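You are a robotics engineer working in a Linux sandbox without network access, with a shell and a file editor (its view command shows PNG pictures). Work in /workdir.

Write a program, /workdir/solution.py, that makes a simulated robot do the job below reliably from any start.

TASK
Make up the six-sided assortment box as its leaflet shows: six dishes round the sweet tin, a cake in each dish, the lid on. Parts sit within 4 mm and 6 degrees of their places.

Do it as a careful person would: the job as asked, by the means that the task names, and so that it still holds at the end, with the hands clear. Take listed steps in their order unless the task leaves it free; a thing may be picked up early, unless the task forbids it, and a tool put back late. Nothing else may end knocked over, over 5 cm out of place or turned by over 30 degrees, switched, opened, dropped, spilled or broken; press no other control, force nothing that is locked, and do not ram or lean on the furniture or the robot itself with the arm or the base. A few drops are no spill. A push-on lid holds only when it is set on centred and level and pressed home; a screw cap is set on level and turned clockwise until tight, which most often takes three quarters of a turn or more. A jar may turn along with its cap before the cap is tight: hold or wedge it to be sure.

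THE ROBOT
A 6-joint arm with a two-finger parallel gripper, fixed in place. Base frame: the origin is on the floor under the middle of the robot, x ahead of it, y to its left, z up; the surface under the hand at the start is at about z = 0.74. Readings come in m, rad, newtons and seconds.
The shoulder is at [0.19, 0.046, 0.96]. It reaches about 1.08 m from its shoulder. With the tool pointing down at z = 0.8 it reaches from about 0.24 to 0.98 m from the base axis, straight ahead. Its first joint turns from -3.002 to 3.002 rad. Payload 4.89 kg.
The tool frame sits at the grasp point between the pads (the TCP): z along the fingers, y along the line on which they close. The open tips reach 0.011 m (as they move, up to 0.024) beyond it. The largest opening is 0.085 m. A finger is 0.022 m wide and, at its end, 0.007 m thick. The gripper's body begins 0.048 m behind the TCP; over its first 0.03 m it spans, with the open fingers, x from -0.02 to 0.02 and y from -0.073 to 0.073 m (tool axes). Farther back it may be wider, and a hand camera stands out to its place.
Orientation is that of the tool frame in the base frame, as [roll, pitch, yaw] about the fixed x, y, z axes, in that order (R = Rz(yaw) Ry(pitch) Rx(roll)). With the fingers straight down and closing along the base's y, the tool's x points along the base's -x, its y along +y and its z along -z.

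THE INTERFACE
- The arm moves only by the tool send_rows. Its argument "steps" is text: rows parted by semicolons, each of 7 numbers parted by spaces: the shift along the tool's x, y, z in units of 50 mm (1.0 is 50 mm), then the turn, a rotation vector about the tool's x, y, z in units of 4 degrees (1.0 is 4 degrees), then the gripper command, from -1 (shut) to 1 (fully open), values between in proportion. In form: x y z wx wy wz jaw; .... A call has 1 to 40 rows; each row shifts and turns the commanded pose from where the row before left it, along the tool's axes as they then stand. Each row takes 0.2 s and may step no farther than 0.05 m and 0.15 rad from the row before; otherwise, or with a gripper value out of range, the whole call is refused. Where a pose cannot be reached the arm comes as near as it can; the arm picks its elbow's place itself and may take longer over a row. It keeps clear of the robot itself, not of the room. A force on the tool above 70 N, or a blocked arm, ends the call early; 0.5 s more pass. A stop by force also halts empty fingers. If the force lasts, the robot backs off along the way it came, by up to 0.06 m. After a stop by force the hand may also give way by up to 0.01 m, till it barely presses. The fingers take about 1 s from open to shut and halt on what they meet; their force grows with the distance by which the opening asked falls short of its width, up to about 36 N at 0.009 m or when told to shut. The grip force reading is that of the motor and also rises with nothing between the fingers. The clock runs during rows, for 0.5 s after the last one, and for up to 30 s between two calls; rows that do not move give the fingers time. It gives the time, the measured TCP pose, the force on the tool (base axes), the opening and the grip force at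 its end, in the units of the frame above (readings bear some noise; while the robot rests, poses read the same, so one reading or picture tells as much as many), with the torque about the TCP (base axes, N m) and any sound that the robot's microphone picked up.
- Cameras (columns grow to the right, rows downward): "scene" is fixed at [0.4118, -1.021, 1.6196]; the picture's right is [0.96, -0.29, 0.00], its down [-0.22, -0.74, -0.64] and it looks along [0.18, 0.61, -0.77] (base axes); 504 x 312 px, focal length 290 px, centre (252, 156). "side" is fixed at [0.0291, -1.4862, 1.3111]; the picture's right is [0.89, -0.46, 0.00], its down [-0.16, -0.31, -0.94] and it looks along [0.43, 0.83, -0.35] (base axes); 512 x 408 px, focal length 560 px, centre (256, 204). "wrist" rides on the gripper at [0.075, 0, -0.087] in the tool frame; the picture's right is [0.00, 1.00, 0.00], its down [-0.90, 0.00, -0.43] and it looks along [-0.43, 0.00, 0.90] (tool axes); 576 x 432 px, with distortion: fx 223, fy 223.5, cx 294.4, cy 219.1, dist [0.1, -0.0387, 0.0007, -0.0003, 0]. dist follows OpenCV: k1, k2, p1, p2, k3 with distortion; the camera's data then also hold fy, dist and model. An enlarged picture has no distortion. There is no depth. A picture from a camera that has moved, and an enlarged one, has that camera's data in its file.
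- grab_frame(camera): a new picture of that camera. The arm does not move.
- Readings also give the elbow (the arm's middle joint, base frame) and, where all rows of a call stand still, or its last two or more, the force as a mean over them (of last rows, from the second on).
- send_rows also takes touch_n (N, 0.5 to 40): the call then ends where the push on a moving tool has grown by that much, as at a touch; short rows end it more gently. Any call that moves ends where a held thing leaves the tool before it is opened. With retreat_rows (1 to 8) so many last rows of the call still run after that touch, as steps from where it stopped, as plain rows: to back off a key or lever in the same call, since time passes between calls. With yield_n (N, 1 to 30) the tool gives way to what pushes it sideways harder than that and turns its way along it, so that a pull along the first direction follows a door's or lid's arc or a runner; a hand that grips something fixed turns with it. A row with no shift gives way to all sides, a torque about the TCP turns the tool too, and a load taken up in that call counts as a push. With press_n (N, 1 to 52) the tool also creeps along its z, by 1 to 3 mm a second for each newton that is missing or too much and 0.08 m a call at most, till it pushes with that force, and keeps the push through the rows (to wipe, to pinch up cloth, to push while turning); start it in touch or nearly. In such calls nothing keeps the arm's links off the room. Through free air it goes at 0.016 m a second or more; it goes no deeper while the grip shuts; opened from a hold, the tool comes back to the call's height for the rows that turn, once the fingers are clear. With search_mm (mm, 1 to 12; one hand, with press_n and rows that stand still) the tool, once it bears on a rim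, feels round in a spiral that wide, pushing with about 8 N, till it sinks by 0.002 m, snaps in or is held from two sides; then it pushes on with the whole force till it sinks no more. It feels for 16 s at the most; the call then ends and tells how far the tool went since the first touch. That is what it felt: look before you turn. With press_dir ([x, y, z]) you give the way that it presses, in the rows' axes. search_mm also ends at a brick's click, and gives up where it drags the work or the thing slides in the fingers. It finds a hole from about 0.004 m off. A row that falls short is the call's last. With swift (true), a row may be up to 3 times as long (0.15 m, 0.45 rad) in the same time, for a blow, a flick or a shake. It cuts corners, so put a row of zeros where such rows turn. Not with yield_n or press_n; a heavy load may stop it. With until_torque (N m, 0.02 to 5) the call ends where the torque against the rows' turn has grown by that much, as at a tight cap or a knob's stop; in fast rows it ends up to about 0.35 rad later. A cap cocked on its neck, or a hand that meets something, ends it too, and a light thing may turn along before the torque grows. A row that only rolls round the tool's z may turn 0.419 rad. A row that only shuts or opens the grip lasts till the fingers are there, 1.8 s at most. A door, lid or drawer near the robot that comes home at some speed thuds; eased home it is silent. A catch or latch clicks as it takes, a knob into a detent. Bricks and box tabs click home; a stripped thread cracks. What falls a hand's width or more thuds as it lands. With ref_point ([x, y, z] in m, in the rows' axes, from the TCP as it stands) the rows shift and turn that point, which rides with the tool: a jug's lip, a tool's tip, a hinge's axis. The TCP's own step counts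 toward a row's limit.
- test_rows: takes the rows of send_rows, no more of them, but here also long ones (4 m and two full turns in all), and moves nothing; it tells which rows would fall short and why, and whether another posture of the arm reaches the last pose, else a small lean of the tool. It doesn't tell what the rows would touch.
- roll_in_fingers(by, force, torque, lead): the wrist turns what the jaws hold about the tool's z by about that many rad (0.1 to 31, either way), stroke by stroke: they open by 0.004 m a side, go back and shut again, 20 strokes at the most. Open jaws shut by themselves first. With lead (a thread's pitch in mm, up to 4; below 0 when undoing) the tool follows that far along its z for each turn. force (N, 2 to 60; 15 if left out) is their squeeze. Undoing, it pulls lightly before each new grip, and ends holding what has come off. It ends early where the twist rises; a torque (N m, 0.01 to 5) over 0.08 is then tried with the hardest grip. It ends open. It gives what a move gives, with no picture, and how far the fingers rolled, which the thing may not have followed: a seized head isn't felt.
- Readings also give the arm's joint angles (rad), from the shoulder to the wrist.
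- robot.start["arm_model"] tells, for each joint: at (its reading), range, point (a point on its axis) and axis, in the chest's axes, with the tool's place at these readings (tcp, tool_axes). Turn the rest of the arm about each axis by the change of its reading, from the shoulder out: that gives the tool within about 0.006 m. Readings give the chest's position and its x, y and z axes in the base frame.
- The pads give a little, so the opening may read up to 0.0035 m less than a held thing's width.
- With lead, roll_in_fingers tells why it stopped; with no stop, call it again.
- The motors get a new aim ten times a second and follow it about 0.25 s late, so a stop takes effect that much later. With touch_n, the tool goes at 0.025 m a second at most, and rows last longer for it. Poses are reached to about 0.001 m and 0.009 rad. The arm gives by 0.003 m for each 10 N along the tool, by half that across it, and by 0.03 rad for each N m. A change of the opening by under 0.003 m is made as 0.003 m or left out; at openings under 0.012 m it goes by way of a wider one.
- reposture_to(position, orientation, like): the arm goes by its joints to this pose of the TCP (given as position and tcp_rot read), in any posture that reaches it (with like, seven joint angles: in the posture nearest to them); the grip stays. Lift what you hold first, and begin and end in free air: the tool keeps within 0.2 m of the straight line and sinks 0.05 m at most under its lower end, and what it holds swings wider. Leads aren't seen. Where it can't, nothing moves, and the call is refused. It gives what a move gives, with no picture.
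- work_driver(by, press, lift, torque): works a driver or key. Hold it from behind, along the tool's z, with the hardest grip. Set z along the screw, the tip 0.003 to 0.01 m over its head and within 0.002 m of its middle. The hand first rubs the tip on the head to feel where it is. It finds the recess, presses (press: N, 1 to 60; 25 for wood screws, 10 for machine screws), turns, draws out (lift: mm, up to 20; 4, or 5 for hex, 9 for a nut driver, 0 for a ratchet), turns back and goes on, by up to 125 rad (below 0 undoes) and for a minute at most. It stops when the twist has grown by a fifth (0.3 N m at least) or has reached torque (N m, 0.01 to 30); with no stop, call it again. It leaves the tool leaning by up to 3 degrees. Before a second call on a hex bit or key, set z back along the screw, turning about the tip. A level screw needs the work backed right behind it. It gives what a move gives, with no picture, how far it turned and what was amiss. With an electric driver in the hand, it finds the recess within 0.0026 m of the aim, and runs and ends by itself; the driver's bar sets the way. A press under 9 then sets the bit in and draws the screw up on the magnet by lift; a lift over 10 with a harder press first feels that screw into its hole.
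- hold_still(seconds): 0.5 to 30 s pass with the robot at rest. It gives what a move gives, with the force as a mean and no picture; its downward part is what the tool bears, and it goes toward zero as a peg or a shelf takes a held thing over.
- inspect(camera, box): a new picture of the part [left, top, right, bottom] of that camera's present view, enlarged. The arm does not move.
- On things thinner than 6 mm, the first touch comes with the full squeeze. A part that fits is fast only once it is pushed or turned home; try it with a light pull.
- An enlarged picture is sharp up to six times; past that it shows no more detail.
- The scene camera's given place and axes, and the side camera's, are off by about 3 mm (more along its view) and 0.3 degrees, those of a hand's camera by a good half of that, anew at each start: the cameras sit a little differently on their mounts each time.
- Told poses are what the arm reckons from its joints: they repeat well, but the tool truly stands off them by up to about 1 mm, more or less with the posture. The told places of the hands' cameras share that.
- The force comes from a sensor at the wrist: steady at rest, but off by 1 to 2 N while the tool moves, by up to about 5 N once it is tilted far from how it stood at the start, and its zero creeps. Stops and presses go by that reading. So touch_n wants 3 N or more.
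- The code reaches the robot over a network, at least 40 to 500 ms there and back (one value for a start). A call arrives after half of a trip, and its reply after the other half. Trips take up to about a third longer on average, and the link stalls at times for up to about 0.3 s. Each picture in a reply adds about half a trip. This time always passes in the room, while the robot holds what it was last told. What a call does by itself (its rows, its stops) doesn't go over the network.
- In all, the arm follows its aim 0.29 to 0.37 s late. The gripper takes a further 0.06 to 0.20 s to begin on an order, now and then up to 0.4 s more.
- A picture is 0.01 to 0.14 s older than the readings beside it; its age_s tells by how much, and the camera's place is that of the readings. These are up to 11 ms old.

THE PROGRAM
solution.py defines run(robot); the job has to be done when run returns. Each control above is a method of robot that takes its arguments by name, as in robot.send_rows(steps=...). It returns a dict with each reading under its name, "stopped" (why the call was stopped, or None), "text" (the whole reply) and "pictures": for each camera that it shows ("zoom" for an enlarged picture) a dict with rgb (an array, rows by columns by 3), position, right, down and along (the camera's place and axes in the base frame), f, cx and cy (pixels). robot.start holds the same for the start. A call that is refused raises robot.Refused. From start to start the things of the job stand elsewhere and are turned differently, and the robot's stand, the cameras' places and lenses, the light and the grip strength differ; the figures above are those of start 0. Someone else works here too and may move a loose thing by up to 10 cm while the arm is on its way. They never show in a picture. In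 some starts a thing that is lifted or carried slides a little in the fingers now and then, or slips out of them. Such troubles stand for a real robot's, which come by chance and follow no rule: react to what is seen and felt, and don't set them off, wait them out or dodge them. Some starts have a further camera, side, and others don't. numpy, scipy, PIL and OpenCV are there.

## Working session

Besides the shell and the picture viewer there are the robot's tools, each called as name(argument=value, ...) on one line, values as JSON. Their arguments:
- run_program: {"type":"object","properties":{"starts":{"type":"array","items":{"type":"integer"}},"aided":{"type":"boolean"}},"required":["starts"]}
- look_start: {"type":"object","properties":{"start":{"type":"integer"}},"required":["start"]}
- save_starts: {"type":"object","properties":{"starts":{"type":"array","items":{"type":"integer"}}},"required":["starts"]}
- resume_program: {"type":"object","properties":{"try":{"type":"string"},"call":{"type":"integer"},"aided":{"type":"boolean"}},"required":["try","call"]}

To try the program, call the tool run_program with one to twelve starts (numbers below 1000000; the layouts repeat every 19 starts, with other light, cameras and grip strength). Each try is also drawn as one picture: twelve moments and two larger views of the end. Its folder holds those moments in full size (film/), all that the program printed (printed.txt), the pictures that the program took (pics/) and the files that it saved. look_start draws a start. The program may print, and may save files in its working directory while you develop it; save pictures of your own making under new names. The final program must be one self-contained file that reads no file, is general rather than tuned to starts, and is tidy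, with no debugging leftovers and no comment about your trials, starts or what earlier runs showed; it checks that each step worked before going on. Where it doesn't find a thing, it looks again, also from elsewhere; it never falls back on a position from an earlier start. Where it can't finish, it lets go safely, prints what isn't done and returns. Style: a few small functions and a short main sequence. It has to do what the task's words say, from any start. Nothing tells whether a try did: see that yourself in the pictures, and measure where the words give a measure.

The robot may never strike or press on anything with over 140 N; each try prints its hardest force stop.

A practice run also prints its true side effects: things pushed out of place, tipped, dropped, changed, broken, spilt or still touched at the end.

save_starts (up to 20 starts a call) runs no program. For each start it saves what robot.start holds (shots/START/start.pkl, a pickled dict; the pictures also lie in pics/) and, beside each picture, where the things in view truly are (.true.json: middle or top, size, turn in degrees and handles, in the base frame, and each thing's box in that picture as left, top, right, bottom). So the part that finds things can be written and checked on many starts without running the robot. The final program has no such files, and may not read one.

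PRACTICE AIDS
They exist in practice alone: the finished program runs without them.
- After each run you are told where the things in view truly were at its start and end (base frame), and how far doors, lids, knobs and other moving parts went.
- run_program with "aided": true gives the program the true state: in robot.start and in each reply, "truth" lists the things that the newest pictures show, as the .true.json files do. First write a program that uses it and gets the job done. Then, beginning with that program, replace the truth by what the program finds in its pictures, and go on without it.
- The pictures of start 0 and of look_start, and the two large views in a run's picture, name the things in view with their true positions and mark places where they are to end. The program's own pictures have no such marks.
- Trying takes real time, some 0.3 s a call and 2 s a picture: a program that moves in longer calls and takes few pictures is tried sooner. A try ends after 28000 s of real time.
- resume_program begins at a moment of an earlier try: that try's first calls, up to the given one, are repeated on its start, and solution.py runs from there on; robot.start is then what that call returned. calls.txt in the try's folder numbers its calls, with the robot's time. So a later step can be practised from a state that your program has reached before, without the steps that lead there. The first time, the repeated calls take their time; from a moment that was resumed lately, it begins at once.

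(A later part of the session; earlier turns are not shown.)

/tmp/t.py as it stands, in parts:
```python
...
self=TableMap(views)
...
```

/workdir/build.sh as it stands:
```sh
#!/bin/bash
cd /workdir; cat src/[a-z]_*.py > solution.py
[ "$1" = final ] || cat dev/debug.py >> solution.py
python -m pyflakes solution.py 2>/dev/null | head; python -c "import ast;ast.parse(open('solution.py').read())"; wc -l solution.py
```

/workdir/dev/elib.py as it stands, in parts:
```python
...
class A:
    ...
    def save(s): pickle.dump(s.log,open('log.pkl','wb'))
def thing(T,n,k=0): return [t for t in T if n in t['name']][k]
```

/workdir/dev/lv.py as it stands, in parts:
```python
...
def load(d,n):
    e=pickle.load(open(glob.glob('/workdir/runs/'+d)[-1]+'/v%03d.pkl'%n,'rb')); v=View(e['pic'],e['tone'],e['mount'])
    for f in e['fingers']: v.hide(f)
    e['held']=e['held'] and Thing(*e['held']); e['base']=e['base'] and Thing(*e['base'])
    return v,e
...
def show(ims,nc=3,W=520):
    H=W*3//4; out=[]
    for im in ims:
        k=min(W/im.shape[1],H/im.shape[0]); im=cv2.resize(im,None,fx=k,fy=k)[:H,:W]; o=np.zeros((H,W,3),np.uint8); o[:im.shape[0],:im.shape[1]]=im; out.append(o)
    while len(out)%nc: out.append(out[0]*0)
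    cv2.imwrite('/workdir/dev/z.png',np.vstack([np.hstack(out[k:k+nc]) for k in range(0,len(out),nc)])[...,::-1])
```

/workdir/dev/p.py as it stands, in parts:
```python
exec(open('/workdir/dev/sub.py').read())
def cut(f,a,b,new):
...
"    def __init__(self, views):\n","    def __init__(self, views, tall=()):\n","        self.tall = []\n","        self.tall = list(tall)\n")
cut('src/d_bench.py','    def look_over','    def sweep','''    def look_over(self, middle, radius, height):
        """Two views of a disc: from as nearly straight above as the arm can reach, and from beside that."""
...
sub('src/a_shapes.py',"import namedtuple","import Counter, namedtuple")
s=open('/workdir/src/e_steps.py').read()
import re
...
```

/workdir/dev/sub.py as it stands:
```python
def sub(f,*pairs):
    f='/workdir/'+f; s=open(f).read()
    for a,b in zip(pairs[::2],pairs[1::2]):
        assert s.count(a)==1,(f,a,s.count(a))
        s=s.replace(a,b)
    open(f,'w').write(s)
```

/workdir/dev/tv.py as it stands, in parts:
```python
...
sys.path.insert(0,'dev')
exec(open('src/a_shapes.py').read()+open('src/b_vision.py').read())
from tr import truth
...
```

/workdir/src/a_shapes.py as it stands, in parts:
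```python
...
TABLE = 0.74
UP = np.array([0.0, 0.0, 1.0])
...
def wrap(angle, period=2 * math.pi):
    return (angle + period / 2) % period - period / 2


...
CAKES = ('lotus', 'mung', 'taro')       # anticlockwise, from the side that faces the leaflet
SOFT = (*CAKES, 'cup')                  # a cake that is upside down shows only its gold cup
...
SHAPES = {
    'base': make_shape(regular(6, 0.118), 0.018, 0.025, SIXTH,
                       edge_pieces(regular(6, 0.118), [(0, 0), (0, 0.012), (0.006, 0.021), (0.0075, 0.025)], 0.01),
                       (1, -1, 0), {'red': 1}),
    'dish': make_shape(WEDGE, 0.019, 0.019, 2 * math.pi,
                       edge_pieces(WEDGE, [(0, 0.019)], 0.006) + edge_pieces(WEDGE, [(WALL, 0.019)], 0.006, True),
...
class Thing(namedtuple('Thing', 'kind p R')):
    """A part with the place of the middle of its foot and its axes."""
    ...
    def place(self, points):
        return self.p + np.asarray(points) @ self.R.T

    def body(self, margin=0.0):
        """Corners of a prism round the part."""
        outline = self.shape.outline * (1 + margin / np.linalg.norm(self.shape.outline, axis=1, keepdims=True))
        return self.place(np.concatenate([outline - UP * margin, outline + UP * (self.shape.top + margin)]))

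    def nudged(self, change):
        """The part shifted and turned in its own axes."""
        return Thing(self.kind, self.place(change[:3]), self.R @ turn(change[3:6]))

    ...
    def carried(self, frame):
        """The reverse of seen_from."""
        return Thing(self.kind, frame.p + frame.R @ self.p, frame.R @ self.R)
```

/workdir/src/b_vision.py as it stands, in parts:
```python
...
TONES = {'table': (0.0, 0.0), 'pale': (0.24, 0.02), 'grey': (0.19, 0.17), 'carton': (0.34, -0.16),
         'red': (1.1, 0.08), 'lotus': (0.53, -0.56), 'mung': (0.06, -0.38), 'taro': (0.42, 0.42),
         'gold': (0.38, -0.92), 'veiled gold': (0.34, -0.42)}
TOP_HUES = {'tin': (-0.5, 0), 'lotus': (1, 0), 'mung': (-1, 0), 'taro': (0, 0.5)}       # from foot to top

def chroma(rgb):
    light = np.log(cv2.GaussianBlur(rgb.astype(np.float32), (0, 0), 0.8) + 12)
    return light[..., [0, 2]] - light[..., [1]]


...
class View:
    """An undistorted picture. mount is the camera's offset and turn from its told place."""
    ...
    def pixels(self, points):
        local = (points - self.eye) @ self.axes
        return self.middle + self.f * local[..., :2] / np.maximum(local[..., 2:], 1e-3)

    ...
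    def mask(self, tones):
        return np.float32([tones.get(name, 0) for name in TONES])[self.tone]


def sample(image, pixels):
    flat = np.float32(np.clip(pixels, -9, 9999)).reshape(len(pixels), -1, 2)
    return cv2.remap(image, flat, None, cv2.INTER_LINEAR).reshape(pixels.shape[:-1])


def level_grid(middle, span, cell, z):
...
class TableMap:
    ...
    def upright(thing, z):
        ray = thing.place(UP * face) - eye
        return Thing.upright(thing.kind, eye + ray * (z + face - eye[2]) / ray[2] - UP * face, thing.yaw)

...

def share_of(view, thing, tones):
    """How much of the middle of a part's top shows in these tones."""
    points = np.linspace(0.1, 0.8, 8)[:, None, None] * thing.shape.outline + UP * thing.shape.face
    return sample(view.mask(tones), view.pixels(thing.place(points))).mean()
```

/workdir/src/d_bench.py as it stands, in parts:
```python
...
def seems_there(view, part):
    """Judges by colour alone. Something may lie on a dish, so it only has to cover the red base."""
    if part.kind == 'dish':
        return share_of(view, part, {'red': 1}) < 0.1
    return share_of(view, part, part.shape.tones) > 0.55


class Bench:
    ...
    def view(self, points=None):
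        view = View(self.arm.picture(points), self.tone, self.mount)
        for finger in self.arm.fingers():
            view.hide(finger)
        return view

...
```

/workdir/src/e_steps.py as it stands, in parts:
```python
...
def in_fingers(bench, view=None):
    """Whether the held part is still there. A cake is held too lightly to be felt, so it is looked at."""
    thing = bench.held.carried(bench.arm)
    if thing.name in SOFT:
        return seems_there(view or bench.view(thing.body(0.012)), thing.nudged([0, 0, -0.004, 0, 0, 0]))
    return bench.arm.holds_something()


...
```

```bash
cd /workdir && cat > dev/hc2.py <<'E'
exec(open('/workdir/dev/lv.py').read())
from multiprocessing import Pool
def one(d):
    out=[]
    for f in sorted(glob.glob(d+'/v*.pkl')):
        try: e=pickle.load(open(f,'rb'))
        except Exception: continue
        if not e.get('held') or e['held'][0].split()[-1] not in SOFT or e.get('who') not in('see_held','in_fingers'): continue
        if e['held'][0] not in SHAPES: continue
        v=View(e['pic'],e['tone'],e['mount']); th=Thing(*e['held']).carried(Thing('x',e['p'],e['R'])).nudged([0,0,-.004,0,0,0])
        pts=np.linspace(0.1,0.8,8)[:,None,None]*th.shape.outline+UP*th.shape.face
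        px=np.int32(v.pixels(th.place(pts)).reshape(-1,2).round()).clip(0,[v.rgb.shape[1]-1,v.rgb.shape[0]-1])
        out.append(dict(f=f,kind=th.kind,tone=e['tone'],c=v.chroma[px[:,1],px[:,0]],share=share_of(v,th,th.shape.tones),who=e['who']))
    return out
if __name__=='__main__':
    ds=[d for d in sorted(glob.glob('runs/0*')) if glob.glob(d+'/v001.pkl')]
    with Pool(4) as p: R=sum(p.map(one,ds),[])
    pickle.dump(R,open('dev/held.pkl','wb')); print(len(ds),len(R))
    np.set_printoptions(precision=2)
    for k in sorted({r['kind'] for r in R}):
        s=np.array([r['share'] for r in R if r['kind']==k]); print(k,len(s),np.histogram(s,[0,.1,.3,.55,.7,.9,1.01])[0])
        c=np.array([np.median(r['c'],0)+r['tone'] for r in R if r['kind']==k and r['share']>.55])
        if len(c): print('   sat',np.percentile(np.hypot(*c.T),[0,2,50,100]),'hue',np.percentile(np.degrees(np.arctan2(c[:,1],c[:,0])),[0,2,50,98,100]))
    print(np.percentile([r['tone'] for r in R],[0,50,100],axis=0))
E
timeout 560 python3 dev/hc2.py
```

```text
22 377
cup 60 [ 3  0  3  2  6 46]
   sat [0.34 0.35 0.84 1.02] hue [-98.52 -95.99 -79.13 -68.09 -64.22]
lotus 88 [ 7  2  2  0 21 56]
   sat [0.68 0.69 0.97 1.1 ] hue [-68.69 -68.36 -64.05 -59.09 -54.77]
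lying lotus 20 [ 0  0  3  0  1 16]
   sat [0.67 0.7  0.91 1.06] hue [-91.85 -89.01 -66.85 -60.89 -60.53]
lying mung 22 [ 3  0  0  0  2 17]
   sat [0.58 0.58 0.7  1.08] hue [-120.45 -120.01 -108.16  -80.29  -80.01]
lying taro 27 [ 5  0  0  3  4 15]
   sat [0.26 0.32 0.5  1.1 ] hue [-90.77 -89.11  56.37  70.44  71.71]
mung 91 [ 4  5  3  0  0 79]
   sat [0.51 0.52 0.69 0.8 ] hue [-118.84 -114.59 -105.05 -101.3  -101.03]
taro 69 [ 2  0  0  0  0 67]
   sat [0.25 0.39 0.49 0.59] hue [47.25 47.81 55.78 63.43 64.  ]
[[-0.26 -0.17]
 [-0.22 -0.11]
 [-0.19 -0.06]]
```

```bash
cd /workdir && cat > dev/hc3.py <<'E'
exec(open('/workdir/dev/lv.py').read())
R=pickle.load(open('dev/held.pkl','rb'))
HUES={'lotus':-1.15,'mung':-1.85,'taro':0.97,'cup':-1.35}
def new(r):
    c=r['c']+r['tone']; h=np.arctan2(c[:,1],c[:,0]); s=np.hypot(*c.T); n=r['kind'].split()[-1]
    ok=abs(wrap(h-HUES[n]))<0.35
    if n!=r['kind']: ok|=abs(wrap(h-HUES['cup']))<0.35
    return (ok&(s>0.2)).mean()
ims=[]
for r in R:
    if r['share']<=.55 and r['who']=='see_held' or (r['share']>.55)!=(new(r)>.55):
        e=pickle.load(open(r['f'],'rb')); im=cv2.resize(e['pic']['rgb'],(160,120))
        cv2.putText(im,'%s %.2f>%.2f'%(r['kind'][-5:],r['share'],new(r)),(2,12),0,.42,(255,0,0),1,cv2.LINE_AA); ims.append(im)
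print(len(ims), np.histogram([new(r) for r in R if r['share']>.55],[0,.3,.55,.7,.9,1.01])[0]); show(ims[:40],8,160)
E
python3 dev/hc3.py
```

```text
14 [  1   0   4  17 313]
```

View /workdir/dev/z.png

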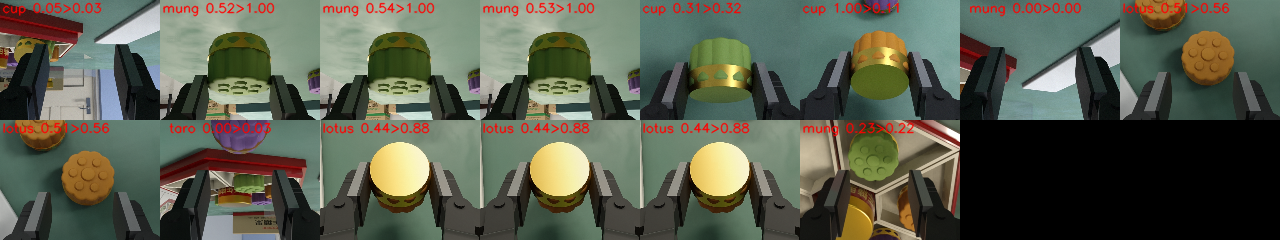

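```bash
cd /workdir && python3 - <<'E'
exec(open('dev/sub.py').read())
if 'def tinged' not in open('src/b_vision.py').read():
    sub('src/b_vision.py','''TOP_HUES =''','''WHITE = np.float32([0.22, 0.11])
TOP_HUES =''','''        return np.float32([tones.get(name, 0) for name in TONES])[self.tone]
''','''        return np.float32([tones.get(name, 0) for name in TONES])[self.tone]

    def tinged(self, tones):
        """Like mask, but also 1 where a sheen has paled one of the tones and left only its hue."""
        tint, hues = ((colours - WHITE) @ [1, 1j] for colours in (self.chroma, [TONES[name] for name in tones]))
        paled = (abs(np.angle(tint[..., None] / hues)).min(-1) < 0.3) & (abs(tint) > 0.2)
        return np.maximum(self.mask(tones), paled)
''','''def share_of(view, thing, tones):
    """How much of the middle of a part's top shows in these tones."""''','''def share_of(view, thing, mask):
    """How much of the middle of a part's top lies in a mask of the view."""''','sample(view.mask(tones), view.pixels(thing.place(points))).mean()','sample(mask, view.pixels(thing.place(points))).mean()')
    sub('src/d_bench.py',"share_of(view, part, {'red': 1})","share_of(view, part, view.mask({'red': 1}))","share_of(view, part, part.shape.tones)","share_of(view, part, view.mask(part.shape.tones))")
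    sub('src/e_steps.py','''        return seems_there(view or bench.view(thing.body(0.012)), thing.nudged([0, 0, -0.004, 0, 0, 0]))
''','''        view = view or bench.view(thing.body(0.012))
        return share_of(view, thing.nudged([0, 0, -0.004, 0, 0, 0]), view.tinged(thing.shape.tones)) > 0.55
''')
E
cat > dev/hc4.py <<'E'
exec(open('/workdir/dev/lv.py').read())
import re,json
from PIL import Image
np.set_printoptions(precision=2)
R=pickle.load(open('dev/held.pkl','rb')); ch=Counter()
for r in R:
    if r['share']>0.9: continue
    e=pickle.load(open(r['f'],'rb')); v=View(e['pic'],e['tone'],e['mount']); th=Thing(*e['held']).carried(Thing('x',e['p'],e['R'])).nudged([0,0,-.004,0,0,0])
    ch[bool(r['share']>.55),bool(share_of(v,th,v.tinged(th.shape.tones))>.55)]+=1
print(ch)
fs=sorted(glob.glob('runs/050_start64/pics/*_zoom.png')); ts=[float(l.split()[1]) for l in open('runs/050_start64/calls.txt') if 'inspect' in l]
for t,f in zip(ts,fs):
    if int(t) in (553,555,585,619,648):
        im=np.array(Image.open(f).convert('RGB')); h,w=im.shape[:2]
        v=View(dict(rgb=im,position=[0,0,0],right=[1,0,0],down=[0,1,0],along=[0,0,1],f=500,cx=0,cy=0),np.array([-.2,-.12]),np.zeros(6)); s=np.s_[int(h*.42):int(h*.72),int(w*.4):int(w*.6)]
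        print(t,'%.2f -> %.2f'%(v.mask(SHAPES['lotus'].tones)[s].mean(),v.tinged(SHAPES['lotus'].tones)[s].mean()),end='; ')
print(); S={}
for d in sorted(glob.glob('runs/0*')):
    if not glob.glob(d+'/v001.pkl'): continue
    for n,k,x,y,z in set(re.findall(r'settle#(\d+) \S+ \w+\(.*?\) -> (lotus|mung|taro)\((\S+) (\S+) z(\S+) ',open(d+'/log.txt').read())):
        if (d,n,k) in S: continue
        try: v,e=load(d[5:],int(n))
        except Exception: continue
        th=Thing.upright(k,[float(x)/1e3,float(y)/1e3,TABLE+float(z)/1e3]); px=np.int32(v.pixels(th.place(.5*th.shape.outline+UP*.029))).clip(0,[v.rgb.shape[1]-1,v.rgb.shape[0]-1])
        S[d,n,k]=(np.hypot(*(np.median(v.chroma[px[:,1],px[:,0]],0)-WHITE)),share_of(v,th,v.mask(th.shape.tones)))
for k in CAKES:
    a=np.array([s for key,s in S.items() if key[2]==k]); print(k,len(a),'sat',np.percentile(a[:,0],[0,1,5,50]),'share',np.percentile(a[:,1],[0,1,5,50]))
print([(k[0][5:],k[1],k[2],'%.2f %.2f'%s) for k,s in S.items() if s[1]<.6][:12])
E
timeout 570 python3 dev/hc4.py
```

```text
Counter({(True, True): 39, (False, False): 34, (False, True): 8})
553.1 0.24 -> 1.00; 555.8 0.24 -> 1.00; 585.4 0.24 -> 1.00; 648.4 0.25 -> 1.00; 
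lotus 532 sat [0.71 0.74 0.76 0.9 ] share [0.65 0.75 0.8  0.97]
mung 493 sat [0.49 0.53 0.54 0.58] share [0.36 0.99 1.   1.  ]
taro 397 sat [0.36 0.36 0.36 0.41] share [0.95 0.99 1.   1.  ]
[('039_start33', '119', 'mung', '0.59 0.36')]
```

```bash
cd /workdir && grep -c "def tinged" src/b_vision.py && ./build.sh final && cp solution.py dev/final_051.py && rm -rf dev/bak6 && cp -r src dev/bak6 && awk 'length>120' solution.py | wc -l && python3 -c "import solution"; grep -n "open(\|pickle\|truth\|imwrite\|DEBUG" solution.py; ls runs | tail -1
```

```text
1
1440 solution.py
0
050_start69
```

run_program(starts=[64,70,71,72,73,74,75,76,77,78,79,80])

```text
start 64: the program ran to its end; ended at 697 s after 375 calls; force stops 0; side effects: none; picture: runs/051_start64/film.png
truly, at the start (base frame, m): assortment box base middle [0.691, 0.38, 0.752], turned -48.0 degrees; wedge dish middle [0.345, 0.393, 0.749], turned -11.0 degrees; wedge dish middle [0.247, 0.514, 0.749], turned -111.0 degrees; wedge dish middle [0.465, 0.499, 0.749], turned 127.0 degrees; wedge dish middle [0.365, 0.663, 0.749], turned -54.0 degrees; wedge dish middle [0.575, 0.614, 0.749], turned -46.0 degrees; wedge dish middle [0.58, 0.83, 0.749], turned -42.0 degrees; lotus cake middle [0.492, 0.341, 0.755], turned -146.0 degrees; mung bean cake middle [0.614, 0.075, 0.755], turned 118.0 degrees; taro cake middle [0.441, 0.217, 0.755], turned -163.0 degrees; lotus cake middle [0.728, 0.095, 0.761], turned -45.0 degrees; mung bean cake middle [0.603, 0.225, 0.761], turned -140.0 degrees; taro cake middle [0.801, -0.114, 0.755], turned -161.0 degrees; round sweet tin middle [0.722, -0.063, 0.762], turned -159.0 degrees; assortment box lid middle [0.895, 0.208, 0.778], turned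 -15.0 degrees; cake board middle [0.701, 0.121, 0.743], turned -45.0 degrees
truly, at the end (base frame, m): assortment box base middle [0.693, 0.381, 0.752], turned -48.0 degrees; wedge dish middle [0.627, 0.403, 0.754], turned 72.0 degrees; wedge dish middle [0.641, 0.335, 0.754], turned 132.0 degrees; wedge dish middle [0.679, 0.449, 0.754], turned 12.0 degrees; wedge dish middle [0.707, 0.313, 0.754], turned -169.0 degrees; wedge dish middle [0.746, 0.427, 0.754], turned -48.0 degrees; wedge dish middle [0.76, 0.358, 0.754], turned -108.0 degrees; lotus cake middle [0.75, 0.432, 0.764], turned -109.0 degrees; mung bean cake middle [0.708, 0.307, 0.764], turned 133.0 degrees; taro cake middle [0.624, 0.405, 0.764], turned -170.0 degrees; lotus cake middle [0.638, 0.331, 0.764], turned -48.0 degrees; mung bean cake middle [0.678, 0.453, 0.764], turned -168.0 degrees; taro cake middle [0.764, 0.357, 0.764], turned -168.0 degrees; round sweet tin middle [0.693, 0.38, 0.767], turned -147.0 degrees; assortment box lid middle [0.693, 0.381, 0.79], turned 12.0 degrees; cake board middle [0.701, 0.121, 0.743], turned -45.0 degrees

start 70: the program ran to its end; ended at 634 s after 374 calls; force stops 0; side effects: none; picture: runs/051_start70/film.png
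truly, at the start (base frame, m): assortment box base middle [0.775, 0.099, 0.752], turned -88.0 degrees; wedge dish middle [0.548, 0.327, 0.749], turned -170.0 degrees; wedge dish middle [0.591, 0.472, 0.749], turned -63.0 degrees; wedge dish middle [0.723, 0.319, 0.749], turned 86.0 degrees; wedge dish middle [0.711, 0.492, 0.749], turned -88.0 degrees; wedge dish middle [0.827, 0.327, 0.749], turned -91.0 degrees; wedge dish middle [0.852, 0.502, 0.749], turned 55.0 degrees; lotus cake middle [0.57, 0.206, 0.755], turned -12.0 degrees; mung bean cake middle [0.454, -0.001, 0.755], turned 130.0 degrees; taro cake middle [0.592, 0.1, 0.761], turned 117.0 degrees; lotus cake middle [0.446, -0.119, 0.755], turned -24.0 degrees; mung bean cake middle [0.56, -0.147, 0.761], turned 148.0 degrees; taro cake middle [0.408, -0.267, 0.755], turned 129.0 degrees; round sweet tin middle [0.749, -0.34, 0.762], turned -72.0 degrees; assortment box lid middle [0.78, -0.185, 0.778], turned -60.0 degrees; cake board middle [0.582, -0.11, 0.743], turned -90.0 degrees
truly, at the end (base frame, m): assortment box base middle [0.777, 0.099, 0.752], turned -88.0 degrees; wedge dish middle [0.741, 0.159, 0.754], turned 33.0 degrees; wedge dish middle [0.707, 0.097, 0.754], turned 92.0 degrees; wedge dish middle [0.846, 0.102, 0.754], turned -88.0 degrees; wedge dish middle [0.743, 0.038, 0.754], turned 152.0 degrees; wedge dish middle [0.81, 0.161, 0.754], turned -28.0 degrees; wedge dish middle [0.814, 0.04, 0.754], turned -148.0 degrees; lotus cake middle [0.852, 0.102, 0.764], turned -28.0 degrees; mung bean cake middle [0.813, 0.166, 0.764], turned 151.0 degrees; taro cake middle [0.738, 0.164, 0.764], turned 152.0 degrees; lotus cake middle [0.702, 0.097, 0.764], turned -28.0 degrees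; mung bean cake middle [0.742, 0.032, 0.764], turned 151.0 degrees; taro cake middle [0.816, 0.036, 0.764], turned 153.0 degrees; round sweet tin middle [0.776, 0.1, 0.767], turned -70.0 degrees; assortment box lid middle [0.777, 0.1, 0.79], turned -88.0 degrees; assortment box leaflet middle [1.014, 0.1, 0.873], turned -90.0 degrees
Part 11: the lotus no longer lies where it was.

start 71: the program ran to its end; ended at 666 s after 407 calls; force stops 0; side effects: none; picture: runs/051_start71/film.png
truly, at the start (base frame, m): assortment box base middle [0.756, -0.033, 0.752], turned -90.0 degrees; wedge dish middle [0.611, 0.193, 0.749], turned -94.0 degrees; wedge dish middle [0.464, 0.33, 0.749], turned 137.0 degrees; wedge dish middle [0.928, 0.365, 0.749], turned -74.0 degrees; wedge dish middle [0.715, 0.362, 0.749], turned 87.0 degrees; wedge dish middle [0.769, 0.223, 0.749], turned -160.0 degrees; wedge dish middle [0.819, 0.38, 0.749], turned 93.0 degrees; lotus cake middle [0.502, -0.049, 0.755], turned 112.0 degrees; mung bean cake middle [0.434, -0.216, 0.755], turned 84.0 degrees; taro cake middle [0.491, 0.051, 0.755], turned -73.0 degrees; lotus cake middle [0.49, -0.129, 0.755], turned 84.0 degrees; mung bean cake middle [0.476, -0.357, 0.755], turned -124.0 degrees; taro cake middle [0.472, -0.504, 0.755], turned -46.0 degrees; round sweet tin middle [0.781, -0.314, 0.762], turned -106.0 degrees; assortment box lid middle [0.78, -0.285, 0.778], turned -60.0 degrees; cake board middle [0.582, -0.21, 0.743], turned -90.0 degrees
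truly, at the end (base frame, m): assortment box base middle [0.757, -0.034, 0.752], turned -91.0 degrees; wedge dish middle [0.794, 0.025, 0.754], turned -31.0 degrees; wedge dish middle [0.688, -0.032, 0.754], turned 90.0 degrees; wedge dish middle [0.792, -0.095, 0.754], turned -151.0 degrees; wedge dish middle [0.723, 0.027, 0.754], turned 29.0 degrees; wedge dish middle [0.827, -0.036, 0.754], turned -91.0 degrees; wedge dish middle [0.722, -0.094, 0.754], turned 149.0 degrees; lotus cake middle [0.832, -0.035, 0.764], turned 89.0 degrees; mung bean cake middle [0.796, 0.031, 0.764], turned 90.0 degrees; taro cake middle [0.721, 0.032, 0.764], turned -91.0 degrees; lotus cake middle [0.682, -0.032, 0.764], turned 90.0 degrees; mung bean cake middle [0.718, -0.098, 0.764], turned -90.0 degrees; taro cake middle [0.793, -0.1, 0.764], turned -30.0 degrees; round sweet tin middle [0.758, -0.034, 0.767], turned -107.0 degrees; assortment box lid middle [0.757, -0.034, 0.79], turned -31.0 degrees; cake board middle [0.582, -0.21, 0.743], turned -90.0 degrees

start 72: the program ran to its end; ended at 785 s after 385 calls; force stops 0; side effects: none; picture: runs/051_start72/film.png
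truly, at the start (base frame, m): assortment box base middle [0.815, 0.027, 0.752], turned -88.0 degrees; wedge dish middle [0.592, 0.255, 0.749], turned -154.0 degrees; wedge dish middle [0.542, 0.405, 0.749], turned 139.0 degrees; wedge dish middle [0.731, 0.261, 0.749], turned 91.0 degrees; wedge dish middle [0.757, 0.468, 0.749], turned -89.0 degrees; wedge dish middle [0.869, 0.287, 0.749], turned -85.0 degrees; wedge dish middle [1.0, 0.394, 0.749], turned -102.0 degrees; lotus cake middle [0.469, -0.099, 0.755], turned 51.0 degrees; mung bean cake middle [0.632, -0.274, 0.761], turned -90.0 degrees; taro cake middle [0.504, -0.017, 0.755], turned -131.0 degrees; lotus cake middle [0.63, 0.075, 0.759], turned -80.0 degrees; mung bean cake middle [0.539, 0.103, 0.755], turned 104.0 degrees; taro cake middle [0.478, -0.313, 0.755], turned -158.0 degrees; round sweet tin middle [0.442, -0.202, 0.762], turned -83.0 degrees; assortment box lid middle [0.83, -0.235, 0.778], turned -60.0 degrees; cake board middle [0.632, -0.16, 0.743], turned -90.0 degrees
truly, at the end (base frame, m): assortment box base middle [0.816, 0.028, 0.752], turned -89.0 degrees; wedge dish middle [0.85, 0.089, 0.754], turned -28.0 degrees; wedge dish middle [0.78, 0.088, 0.754], turned 31.0 degrees; wedge dish middle [0.886, 0.03, 0.754], turned -89.0 degrees; wedge dish middle [0.782, -0.032, 0.754], turned 151.0 degrees; wedge dish middle [0.747, 0.028, 0.754], turned 92.0 degrees; wedge dish middle [0.852, -0.032, 0.754], turned -149.0 degrees; lotus cake middle [0.743, 0.026, 0.764], turned 32.0 degrees; mung bean cake middle [0.78, -0.037, 0.764], turned -87.0 degrees; taro cake middle [0.777, 0.092, 0.764], turned -148.0 degrees; lotus cake middle [0.892, 0.03, 0.764], turned -91.0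 degrees; mung bean cake middle [0.852, 0.095, 0.764], turned 92.0 degrees; taro cake middle [0.856, -0.036, 0.764], turned -148.0 degrees; round sweet tin middle [0.817, 0.028, 0.767], turned -81.0 degrees; assortment box lid middle [0.816, 0.028, 0.79], turned -88.0 degrees; cake board middle [0.632, -0.16, 0.743], turned -90.0 degrees

start 73: the program ran to its end; ended at 772 s after 448 calls; force stops 0; side effects: none; picture: runs/051_start73/film.png
truly, at the start (base frame, m): assortment box base middle [0.774, -0.315, 0.752], turned -90.0 degrees; wedge dish middle [0.482, 0.016, 0.749], turned -95.0 degrees; wedge dish middle [0.592, -0.008, 0.749], turned -85.0 degrees; wedge dish middle [0.708, -0.076, 0.749], turned 73.0 degrees; wedge dish middle [0.714, 0.087, 0.749], turned -102.0 degrees; wedge dish middle [0.856, -0.055, 0.749], turned -86.0 degrees; wedge dish middle [0.923, 0.117, 0.749], turned 123.0 degrees; lotus cake middle [0.565, -0.144, 0.755], turned 59.0 degrees; mung bean cake middle [0.449, -0.34, 0.755], turned -77.0 degrees; taro cake middle [0.506, -0.229, 0.755], turned -98.0 degrees; lotus cake middle [0.549, -0.349, 0.76], turned -118.0 degrees; mung bean cake middle [0.572, -0.623, 0.761], turned -109.0 degrees; taro cake middle [0.543, -0.702, 0.759], turned 139.0 degrees; round sweet tin middle [0.73, -0.634, 0.762], turned -94.0 degrees; assortment box lid middle [0.78, -0.585, 0.778], turned -60.0 degrees; cake board middle [0.582, -0.51, 0.743], turned -90.0 degrees
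truly, at the end (base frame, m): assortment box base middle [0.776, -0.316, 0.752], turned -90.0 degrees; wedge dish middle [0.706, -0.315, 0.754], turned 90.0 degrees; wedge dish middle [0.741, -0.255, 0.754], turned 30.0 degrees; wedge dish middle [0.846, -0.316, 0.754], turned -90.0 degrees; wedge dish middle [0.741, -0.377, 0.754], turned 150.0 degrees; wedge dish middle [0.81, -0.255, 0.754], turned -30.0 degrees; wedge dish middle [0.811, -0.376, 0.754], turned -150.0 degrees; lotus cake middle [0.565, -0.144, 0.755], turned 59.0 degrees; mung bean cake middle [0.449, -0.34, 0.755], turned -77.0 degrees; taro cake middle [0.506, -0.229, 0.755], turned -98.0 degrees; lotus cake middle [0.864, -0.324, 0.771], turned 37.0 degrees; mung bean cake middle [0.572, -0.623, 0.761], turned -109.0 degrees; taro cake middle [0.543, -0.702, 0.759], turned 139.0 degrees; round sweet tin middle [0.776, -0.315, 0.767], turned -93.0 degrees; assortment box lid middle [0.396, -0.584, 0.778], turned -89.0 degrees; cake board middle [0.582, -0.51, 0.743], turned -90.0 degrees
Part 1: the dish no longer lies where it was.
Part 8: the lotus does not go down into its place.
Part 8: the camera cannot get over the place.
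Part 8: a cake lies upside down.
Part 8: the camera cannot get over the place.
Part 8: the camera cannot get over the place.
Part 8: the camera cannot get over the place.
Part 8: the camera cannot get over the place.
Part 8: the camera cannot get over the place.
Part 8: the camera cannot get over the place.
Part 8: the camera cannot get over the place.
Part 8: the camera cannot get over the place.
Part 8: the camera cannot get over the place.
Part 8: the camera cannot get over the place.
Part 8: the camera cannot get over the place.
Not done: the lotus could not be put in its place. Still to pack: lotus, mung, taro, lotus, mung, taro, lid

start 74: the program ran to its end; ended at 672 s after 384 calls; force stops 0; side effects: none; picture: runs/051_start74/film.png
truly, at the start (base frame, m): assortment box base middle [0.757, -0.12, 0.752], turned -94.0 degrees; wedge dish middle [0.545, 0.137, 0.749], turned -10.0 degrees; wedge dish middle [0.465, 0.288, 0.749], turned 133.0 degrees; wedge dish middle [0.697, 0.147, 0.749], turned 104.0 degrees; wedge dish middle [0.687, 0.32, 0.749], turned -180.0 degrees; wedge dish middle [0.843, 0.132, 0.749], turned -93.0 degrees; wedge dish middle [0.881, 0.294, 0.749], turned -155.0 degrees; lotus cake middle [0.575, -0.088, 0.761], turned 95.0 degrees; mung bean cake middle [0.509, -0.175, 0.755], turned -8.0 degrees; taro cake middle [0.582, 0.041, 0.755], turned 44.0 degrees; lotus cake middle [0.462, -0.245, 0.755], turned 152.0 degrees; mung bean cake middle [0.449, -0.012, 0.755], turned 153.0 degrees; taro cake middle [0.49, -0.355, 0.755], turned 36.0 degrees; round sweet tin middle [0.493, -0.564, 0.762], turned 31.0 degrees; assortment box lid middle [0.78, -0.385, 0.778], turned -60.0 degrees; cake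 board middle [0.582, -0.31, 0.743], turned -90.0 degrees
truly, at the end (base frame, m): assortment box base middle [0.758, -0.122, 0.752], turned -94.0 degrees; wedge dish middle [0.727, -0.06, 0.754], turned 26.0 degrees; wedge dish middle [0.718, -0.18, 0.754], turned 146.0 degrees; wedge dish middle [0.797, -0.065, 0.754], turned -34.0 degrees; wedge dish middle [0.688, -0.116, 0.754], turned 86.0 degrees; wedge dish middle [0.828, -0.127, 0.754], turned -94.0 degrees; wedge dish middle [0.788, -0.185, 0.754], turned -154.0 degrees; lotus cake middle [0.834, -0.127, 0.764], turned 86.0 degrees; mung bean cake middle [0.801, -0.061, 0.764], turned -34.0 degrees; taro cake middle [0.725, -0.055, 0.764], turned 26.0 degrees; lotus cake middle [0.683, -0.117, 0.764], turned 147.0 degrees; mung bean cake middle [0.716, -0.184, 0.764], turned 146.0 degrees; taro cake middle [0.792, -0.19, 0.764], turned 26.0 degrees; round sweet tin middle [0.758, -0.122, 0.767], turned 27.0 degrees; assortment box lid middle [0.758, -0.121, 0.79], turned -34.0 degrees; cake board middle [0.582, -0.31, 0.743], turned -90.0 degrees

start 75: the program ran to its end; ended at 827 s after 427 calls; force stops 0; side effects: none; picture: runs/051_start75/film.png
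truly, at the start (base frame, m): assortment box base middle [0.768, -0.408, 0.752], turned -87.0 degrees; wedge dish middle [0.447, -0.235, 0.749], turned 135.0 degrees; wedge dish middle [0.708, 0.0, 0.749], turned 127.0 degrees; wedge dish middle [0.659, -0.181, 0.749], turned 81.0 degrees; wedge dish middle [0.506, 0.018, 0.749], turned -84.0 degrees; wedge dish middle [0.834, -0.159, 0.749], turned -90.0 degrees; wedge dish middle [0.939, -0.058, 0.749], turned 83.0 degrees; lotus cake middle [0.572, -0.496, 0.761], turned -101.0 degrees; mung bean cake middle [0.487, -0.841, 0.755], turned -144.0 degrees; taro cake middle [0.471, -0.386, 0.755], turned 79.0 degrees; lotus cake middle [0.565, -0.656, 0.761], turned -16.0 degrees; mung bean cake middle [0.549, -0.58, 0.76], turned 150.0 degrees; taro cake middle [0.411, -0.624, 0.755], turned -10.0 degrees; round sweet tin middle [0.774, -0.705, 0.762], turned -104.0 degrees; assortment box lid middle [0.779, -0.701, 0.778], turned -61.0 degrees
truly, at the end (base frame, m): assortment box base middle [0.767, -0.407, 0.752], turned -87.0 degrees; wedge dish middle [0.73, -0.348, 0.754], turned 33.0 degrees; wedge dish middle [0.698, -0.41, 0.754], turned 93.0 degrees; wedge dish middle [0.799, -0.345, 0.754], turned -27.0 degrees; wedge dish middle [0.735, -0.469, 0.754], turned 153.0 degrees; wedge dish middle [0.837, -0.403, 0.754], turned -87.0 degrees; wedge dish middle [0.804, -0.466, 0.754], turned -147.0 degrees; lotus cake middle [0.843, -0.403, 0.764], turned -87.0 degrees; mung bean cake middle [0.735, -0.473, 0.764], turned 154.0 degrees; taro cake middle [0.728, -0.344, 0.764], turned 93.0 degrees; lotus cake middle [0.694, -0.412, 0.764], turned -27.0 degrees; mung bean cake middle [0.801, -0.339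, 0.764], turned -149.0 degrees; taro cake middle [0.809, -0.47, 0.764], turned -28.0 degrees; round sweet tin middle [0.767, -0.407, 0.767], turned -101.0 degrees; assortment box lid middle [0.768, -0.407, 0.79], turned -87.0 degrees; cake board middle [0.582, -0.61, 0.743], turned -90.0 degrees

start 76: the program ran to its end; ended at 1377 s after 774 calls; force stops 0; side effects: none; picture: runs/051_start76/film.png
truly, at the start (base frame, m): assortment box base middle [0.811, -0.381, 0.752], turned -94.0 degrees; wedge dish middle [0.597, -0.171, 0.749], turned 66.0 degrees; wedge dish middle [0.528, 0.0, 0.749], turned 147.0 degrees; wedge dish middle [0.733, -0.123, 0.749], turned 84.0 degrees; wedge dish middle [0.719, 0.049, 0.749], turned -70.0 degrees; wedge dish middle [0.89, -0.146, 0.749], turned -79.0 degrees; wedge dish middle [0.87, 0.008, 0.749], turned 106.0 degrees; lotus cake middle [0.583, -0.328, 0.755], turned 160.0 degrees; mung bean cake middle [0.531, -0.761, 0.755], turned -84.0 degrees; taro cake middle [0.497, -0.364, 0.755], turned -162.0 degrees; lotus cake middle [0.61, -0.439, 0.761], turned 158.0 degrees; mung bean cake middle [0.478, -0.48, 0.755], turned -153.0 degrees; taro cake middle [0.522, -0.678, 0.755], turned -97.0 degrees; round sweet tin middle [0.83, -0.674, 0.762], turned -88.0 degrees; assortment box lid middle [0.83, -0.635, 0.778], turned -60.0 degrees
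truly, at the end (base frame, m): assortment box base middle [0.809, -0.38, 0.752], turned -94.0 degrees; wedge dish middle [0.848, -0.323, 0.754], turned -34.0 degrees; wedge dish middle [0.768, -0.437, 0.754], turned 146.0 degrees; wedge dish middle [0.839, -0.444, 0.754], turned -154.0 degrees; wedge dish middle [0.739, -0.374, 0.754], turned 86.0 degrees; wedge dish middle [0.878, -0.386, 0.754], turned -94.0 degrees; wedge dish middle [0.779, -0.317, 0.754], turned 26.0 degrees; lotus cake middle [0.734, -0.374, 0.764], turned 145.0 degrees; mung bean cake middle [0.766, -0.442, 0.764], turned -95.0 degrees; taro cake middle [0.776, -0.313, 0.764], turned -154.0 degrees; lotus cake middle [0.883, -0.386, 0.764], turned 145.0 degrees; mung bean cake middle [0.85, -0.32, 0.764], turned -154.0 degrees; taro cake middle [0.841, -0.447, 0.764], turned -95.0 degrees; round sweet tin middle [0.808, -0.38, 0.767], turned -93.0 degrees; assortment box lid middle [0.81, -0.38, 0.79], turned -35.0 degrees; assortment box leaflet middle [1.064, -0.35, 0.873], turned -90.0 degrees
Part 1: the dish no longer lies where it was.
Part 1: the move was stopped: stopped in row 28: the held thing left the tool; the commanded pose is now the measured one.
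Part 1: the move was stopped: stopped in row 5: the held thing left the tool; the commanded pose is now the measured one.
Part 5: the move was stopped: stopped in row 6: the held thing left the tool; the commanded pose is now the measured one.
Part 6: no dish was found.
Part 9: the move was stopped: stopped in row 4: the held thing left the tool; the commanded pose is now the measured one.
Part 13: the move was stopped: stopped in row 10: the held thing left the tool; the commanded pose is now the measured one.

start 77: the program ran to its end; ended at 849 s after 513 calls; force stops 0; side effects: none; picture: runs/051_start77/film.png
truly, at the start (base frame, m): assortment box base middle [0.763, 0.089, 0.752], turned -93.0 degrees; wedge dish middle [0.531, 0.35, 0.749], turned -59.0 degrees; wedge dish middle [0.545, 0.501, 0.749], turned 90.0 degrees; wedge dish middle [0.716, 0.319, 0.749], turned 103.0 degrees; wedge dish middle [0.689, 0.478, 0.749], turned -112.0 degrees; wedge dish middle [0.834, 0.323, 0.749], turned -91.0 degrees; wedge dish middle [0.928, 0.479, 0.749], turned 118.0 degrees; lotus cake middle [0.462, 0.142, 0.755], turned -150.0 degrees; mung bean cake middle [0.485, -0.144, 0.755], turned 123.0 degrees; taro cake middle [0.576, -0.241, 0.761], turned -174.0 degrees; lotus cake middle [0.482, -0.009, 0.755], turned -22.0 degrees; mung bean cake middle [0.587, 0.163, 0.755], turned 31.0 degrees; taro cake middle [0.547, -0.307, 0.76], turned 100.0 degrees; round sweet tin middle [0.783, -0.224, 0.762], turned -93.0 degrees; assortment box lid middle [0.78, -0.185, 0.778], turned -60.0 degrees
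truly, at the end (base frame, m): assortment box base middle [0.764, 0.09, 0.752], turned -94.0 degrees; wedge dish middle [0.733, 0.153, 0.754], turned 26.0 degrees; wedge dish middle [0.724, 0.033, 0.754], turned 146.0 degrees; wedge dish middle [0.834, 0.085, 0.754], turned -94.0 degrees; wedge dish middle [0.694, 0.096, 0.754], turned 86.0 degrees; wedge dish middle [0.803, 0.148, 0.754], turned -34.0 degrees; wedge dish middle [0.794, 0.027, 0.754], turned -154.0 degrees; lotus cake middle [0.69, 0.096, 0.764], turned -154.0 degrees; mung bean cake middle [0.722, 0.028, 0.764], turned 146.0 degrees; taro cake middle [0.732, 0.158, 0.764], turned -155.0 degrees; lotus cake middle [0.839, 0.086, 0.764], turned -34.0 degrees; mung bean cake middle [0.806, 0.153, 0.764], turned 26.0 degrees; taro cake middle [0.797, 0.022, 0.764], turned 26.0 degrees; round sweet tin middle [0.764, 0.09, 0.767], turned -98.0 degrees; assortment box lid middle [0.764, 0.09, 0.79], turned -34.0 degrees; cake board middle [0.582, -0.11, 0.743], turned -90.0 degrees
Part 5: the move was stopped: stopped in row 5: the held thing left the tool; the commanded pose is now the measured one.
Part 5: the move was stopped: stopped in row 5: the held thing left the tool; the commanded pose is now the measured one.
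Part 7: the move was stopped: stopped in row 7: the held thing left the tool; the commanded pose is now the measured one.

start 78: the program ran to its end; ended at 728 s after 416 calls; force stops 0; side effects: none; picture: runs/051_start78/film.png
truly, at the start (base frame, m): assortment box base middle [0.766, -0.304, 0.752], turned -88.0 degrees; wedge dish middle [0.431, -0.099, 0.749], turned 153.0 degrees; wedge dish middle [0.464, 0.072, 0.749], turned 165.0 degrees; wedge dish middle [0.693, -0.071, 0.749], turned 100.0 degrees; wedge dish middle [0.656, 0.1, 0.749], turned -56.0 degrees; wedge dish middle [0.83, -0.015, 0.749], turned 24.0 degrees; wedge dish middle [0.991, 0.067, 0.749], turned 159.0 degrees; lotus cake middle [0.573, -0.2, 0.755], turned 140.0 degrees; mung bean cake middle [0.395, -0.523, 0.755], turned -20.0 degrees; taro cake middle [0.601, -0.302, 0.761], turned 2.0 degrees; lotus cake middle [0.429, -0.435, 0.755], turned 60.0 degrees; mung bean cake middle [0.478, -0.248, 0.755], turned 115.0 degrees; taro cake middle [0.471, -0.733, 0.755], turned -140.0 degrees; round sweet tin middle [0.739, -0.636, 0.762], turned -68.0 degrees; assortment box lid middle [0.78, -0.585, 0.778], turned -60.0 degrees; flat sweet carton middle [0.74, 0.27, 0.785], turned 0.0 degrees
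truly, at the end (base frame, m): assortment box base middle [0.765, -0.302, 0.752], turned -88.0 degrees; wedge dish middle [0.729, -0.242, 0.754], turned 32.0 degrees; wedge dish middle [0.732, -0.364, 0.754], turned 152.0 degrees; wedge dish middle [0.835, -0.299, 0.754], turned -88.0 degrees; wedge dish middle [0.696, -0.305, 0.754], turned 92.0 degrees; wedge dish middle [0.799, -0.241, 0.754], turned -28.0 degrees; wedge dish middle [0.802, -0.362, 0.754], turned -148.0 degrees; lotus cake middle [0.84, -0.299, 0.764], turned 152.0 degrees; mung bean cake middle [0.731, -0.367, 0.764], turned -28.0 degrees; taro cake middle [0.726, -0.238, 0.764], turned -28.0 degrees; lotus cake middle [0.69, -0.305, 0.764], turned 33.0 degrees; mung bean cake middle [0.8, -0.237, 0.764], turned 92.0 degrees; taro cake middle [0.805, -0.366, 0.764], turned -149.0 degrees; round sweet tin middle [0.764, -0.301, 0.767], turned -65.0 degrees; assortment box lid middle [0.765, -0.302, 0.79], turned -88.0 degrees; cake board middle [0.582, -0.51, 0.743], turned -90.0 degrees
Part 2: the dish no longer lies where it was.

start 79: the program ran to its end; ended at 708 s after 388 calls; force stops 0; side effects: none; picture: runs/051_start79/film.png
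truly, at the start (base frame, m): assortment box base middle [0.827, -0.025, 0.752], turned -87.0 degrees; wedge dish middle [0.527, 0.121, 0.749], turned 26.0 degrees; wedge dish middle [0.54, 0.262, 0.749], turned 179.0 degrees; wedge dish middle [0.695, 0.196, 0.749], turned 150.0 degrees; wedge dish middle [0.68, 0.395, 0.749], turned -30.0 degrees; wedge dish middle [0.855, 0.226, 0.749], turned -115.0 degrees; wedge dish middle [1.013, 0.332, 0.749], turned -101.0 degrees; lotus cake middle [0.654, 0.007, 0.761], turned 173.0 degrees; mung bean cake middle [0.624, -0.33, 0.761], turned 88.0 degrees; taro cake middle [0.632, -0.172, 0.761], turned -90.0 degrees; lotus cake middle [0.589, -0.461, 0.755], turned 4.0 degrees; mung bean cake middle [0.522, -0.092, 0.755], turned -39.0 degrees; taro cake middle [0.504, -0.18, 0.755], turned -103.0 degrees; round sweet tin middle [0.524, -0.331, 0.762], turned 42.0 degrees; assortment box lid middle [0.83, -0.285, 0.778], turned -60.0 degrees
truly, at the end (base frame, m): assortment box base middle [0.83, -0.025, 0.752], turned -87.0 degrees; wedge dish middle [0.792, 0.034, 0.754], turned 33.0 degrees; wedge dish middle [0.76, -0.027, 0.754], turned 93.0 degrees; wedge dish middle [0.862, 0.037, 0.754], turned -27.0 degrees; wedge dish middle [0.797, -0.087, 0.754], turned 153.0 degrees; wedge dish middle [0.899, -0.021, 0.754], turned -87.0 degrees; wedge dish middle [0.867, -0.084, 0.754], turned -147.0 degrees; lotus cake middle [0.905, -0.021, 0.764], turned 155.0 degrees; mung bean cake middle [0.797, -0.091, 0.764], turned 94.0 degrees; taro cake middle [0.789, 0.038, 0.764], turned -88.0 degrees; lotus cake middle [0.754, -0.028, 0.764], turned 33.0 degrees; mung bean cake middle [0.864, 0.043, 0.764], turned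 -28.0 degrees; taro cake middle [0.87, -0.088, 0.764], turned -87.0 degrees; round sweet tin middle [0.83, -0.025, 0.767], turned 44.0 degrees; assortment box lid middle [0.83, -0.025, 0.79], turned -87.0 degrees; cake board middle [0.632, -0.21, 0.743], turned -90.0 degrees

start 80: the program ran to its end; ended at 1020 s after 639 calls; force stops 0; side effects: none; picture: runs/051_start80/film.png
truly, at the start (base frame, m): assortment box base middle [0.819, -0.053, 0.752], turned -88.0 degrees; wedge dish middle [0.61, 0.175, 0.749], turned -116.0 degrees; wedge dish middle [0.648, 0.328, 0.749], turned 89.0 degrees; wedge dish middle [0.784, 0.189, 0.749], turned -92.0 degrees; wedge dish middle [0.766, 0.346, 0.749], turned 111.0 degrees; wedge dish middle [0.901, 0.181, 0.749], turned 101.0 degrees; wedge dish middle [0.915, 0.336, 0.749], turned -3.0 degrees; lotus cake middle [0.588, -0.317, 0.758], turned 86.0 degrees; mung bean cake middle [0.592, -0.377, 0.759], turned -90.0 degrees; taro cake middle [0.607, -0.173, 0.761], turned -2.0 degrees; lotus cake middle [0.54, -0.203, 0.755], turned 115.0 degrees; mung bean cake middle [0.544, 0.034, 0.755], turned -130.0 degrees; taro cake middle [0.479, -0.37, 0.755], turned 155.0 degrees; round sweet tin middle [0.85, -0.383, 0.762], turned -81.0 degrees; assortment box lid middle [0.83, -0.335, 0.778], turned -60.0 degrees; cake board middle [0.632, -0.26, 0.743], turned -90.0 degrees
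truly, at the end (base frame, m): assortment box base middle [0.821, -0.05, 0.752], turned -88.0 degrees; wedge dish middle [0.854, 0.011, 0.754], turned -28.0 degrees; wedge dish middle [0.751, -0.053, 0.754], turned 92.0 degrees; wedge dish middle [0.891, -0.048, 0.754], turned -88.0 degrees; wedge dish middle [0.784, 0.009, 0.754], turned 32.0 degrees; wedge dish middle [0.787, -0.111, 0.754], turned 152.0 degrees; wedge dish middle [0.859, -0.109, 0.754], turned -148.0 degrees; lotus cake middle [0.746, -0.052, 0.764], turned 92.0 degrees; mung bean cake middle [0.786, -0.118, 0.764], turned -85.0 degrees; taro cake middle [0.782, 0.014, 0.764], turned -28.0 degrees; lotus cake middle [0.897, -0.047, 0.764], turned 92.0 degrees; mung bean cake middle [0.856, 0.016, 0.764], turned -147.0 degrees; taro cake middle [0.861, -0.115, 0.764], turned 151.0 degrees; round sweet tin middle [0.821, -0.05, 0.767], turned -79.0 degrees; assortment box lid middle [0.821, -0.05, 0.79], turned -89.0 degrees; cake board middle [0.632, -0.26, 0.743], turned -90.0 degrees
Part 3: the dish no longer lies where it was.
Part 6: the move was stopped: stopped in row 9: the held thing left the tool; the commanded pose is now the measured one.
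Part 7: the move was stopped: stopped in row 5: the held thing left the tool; the commanded pose is now the measured one.
Part 7: the move was stopped: stopped in row 5: the held thing left the tool; the commanded pose is now the measured one.
Part 7: the move was stopped: stopped in row 5: the held thing left the tool; the commanded pose is now the measured one.
Part 7: the move was stopped: stopped in row 5: the held thing left the tool; the commanded pose is now the measured one.
```

```bash
cd /workdir; cat > dev/ps.py <<'E'
import glob,sys
from PIL import Image, ImageDraw
d,a,b=sys.argv[1],float(sys.argv[2]),float(sys.argv[3]); nc=int(sys.argv[4]) if len(sys.argv)>4 else 6; W=1280//nc; H=W*3//4
fs=sorted(glob.glob(f'runs/{d}/pics/*_zoom.png')); ts=[float(l.split()[1]) for l in open(f'runs/{d}/calls.txt') if 'inspect' in l]
sel=[(t,f) for t,f in zip(ts,fs) if a<t<b][:nc*5]
o=Image.new('RGB',(1280,H*((len(sel)+nc-1)//nc)))
for i,(t,f) in enumerate(sel):
    im=Image.open(f).convert('RGB'); im.thumbnail((W,H)); ImageDraw.Draw(im).text((2,2),'%d #%s'%(t,f[-12:-9]),fill=(255,255,0)); o.paste(im,(i%nc*W,i//nc*H))
o.save('dev/z.png'); print(len(sel))
E
python3 dev/ps.py 051_start73 475 640
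```

```text
30
```

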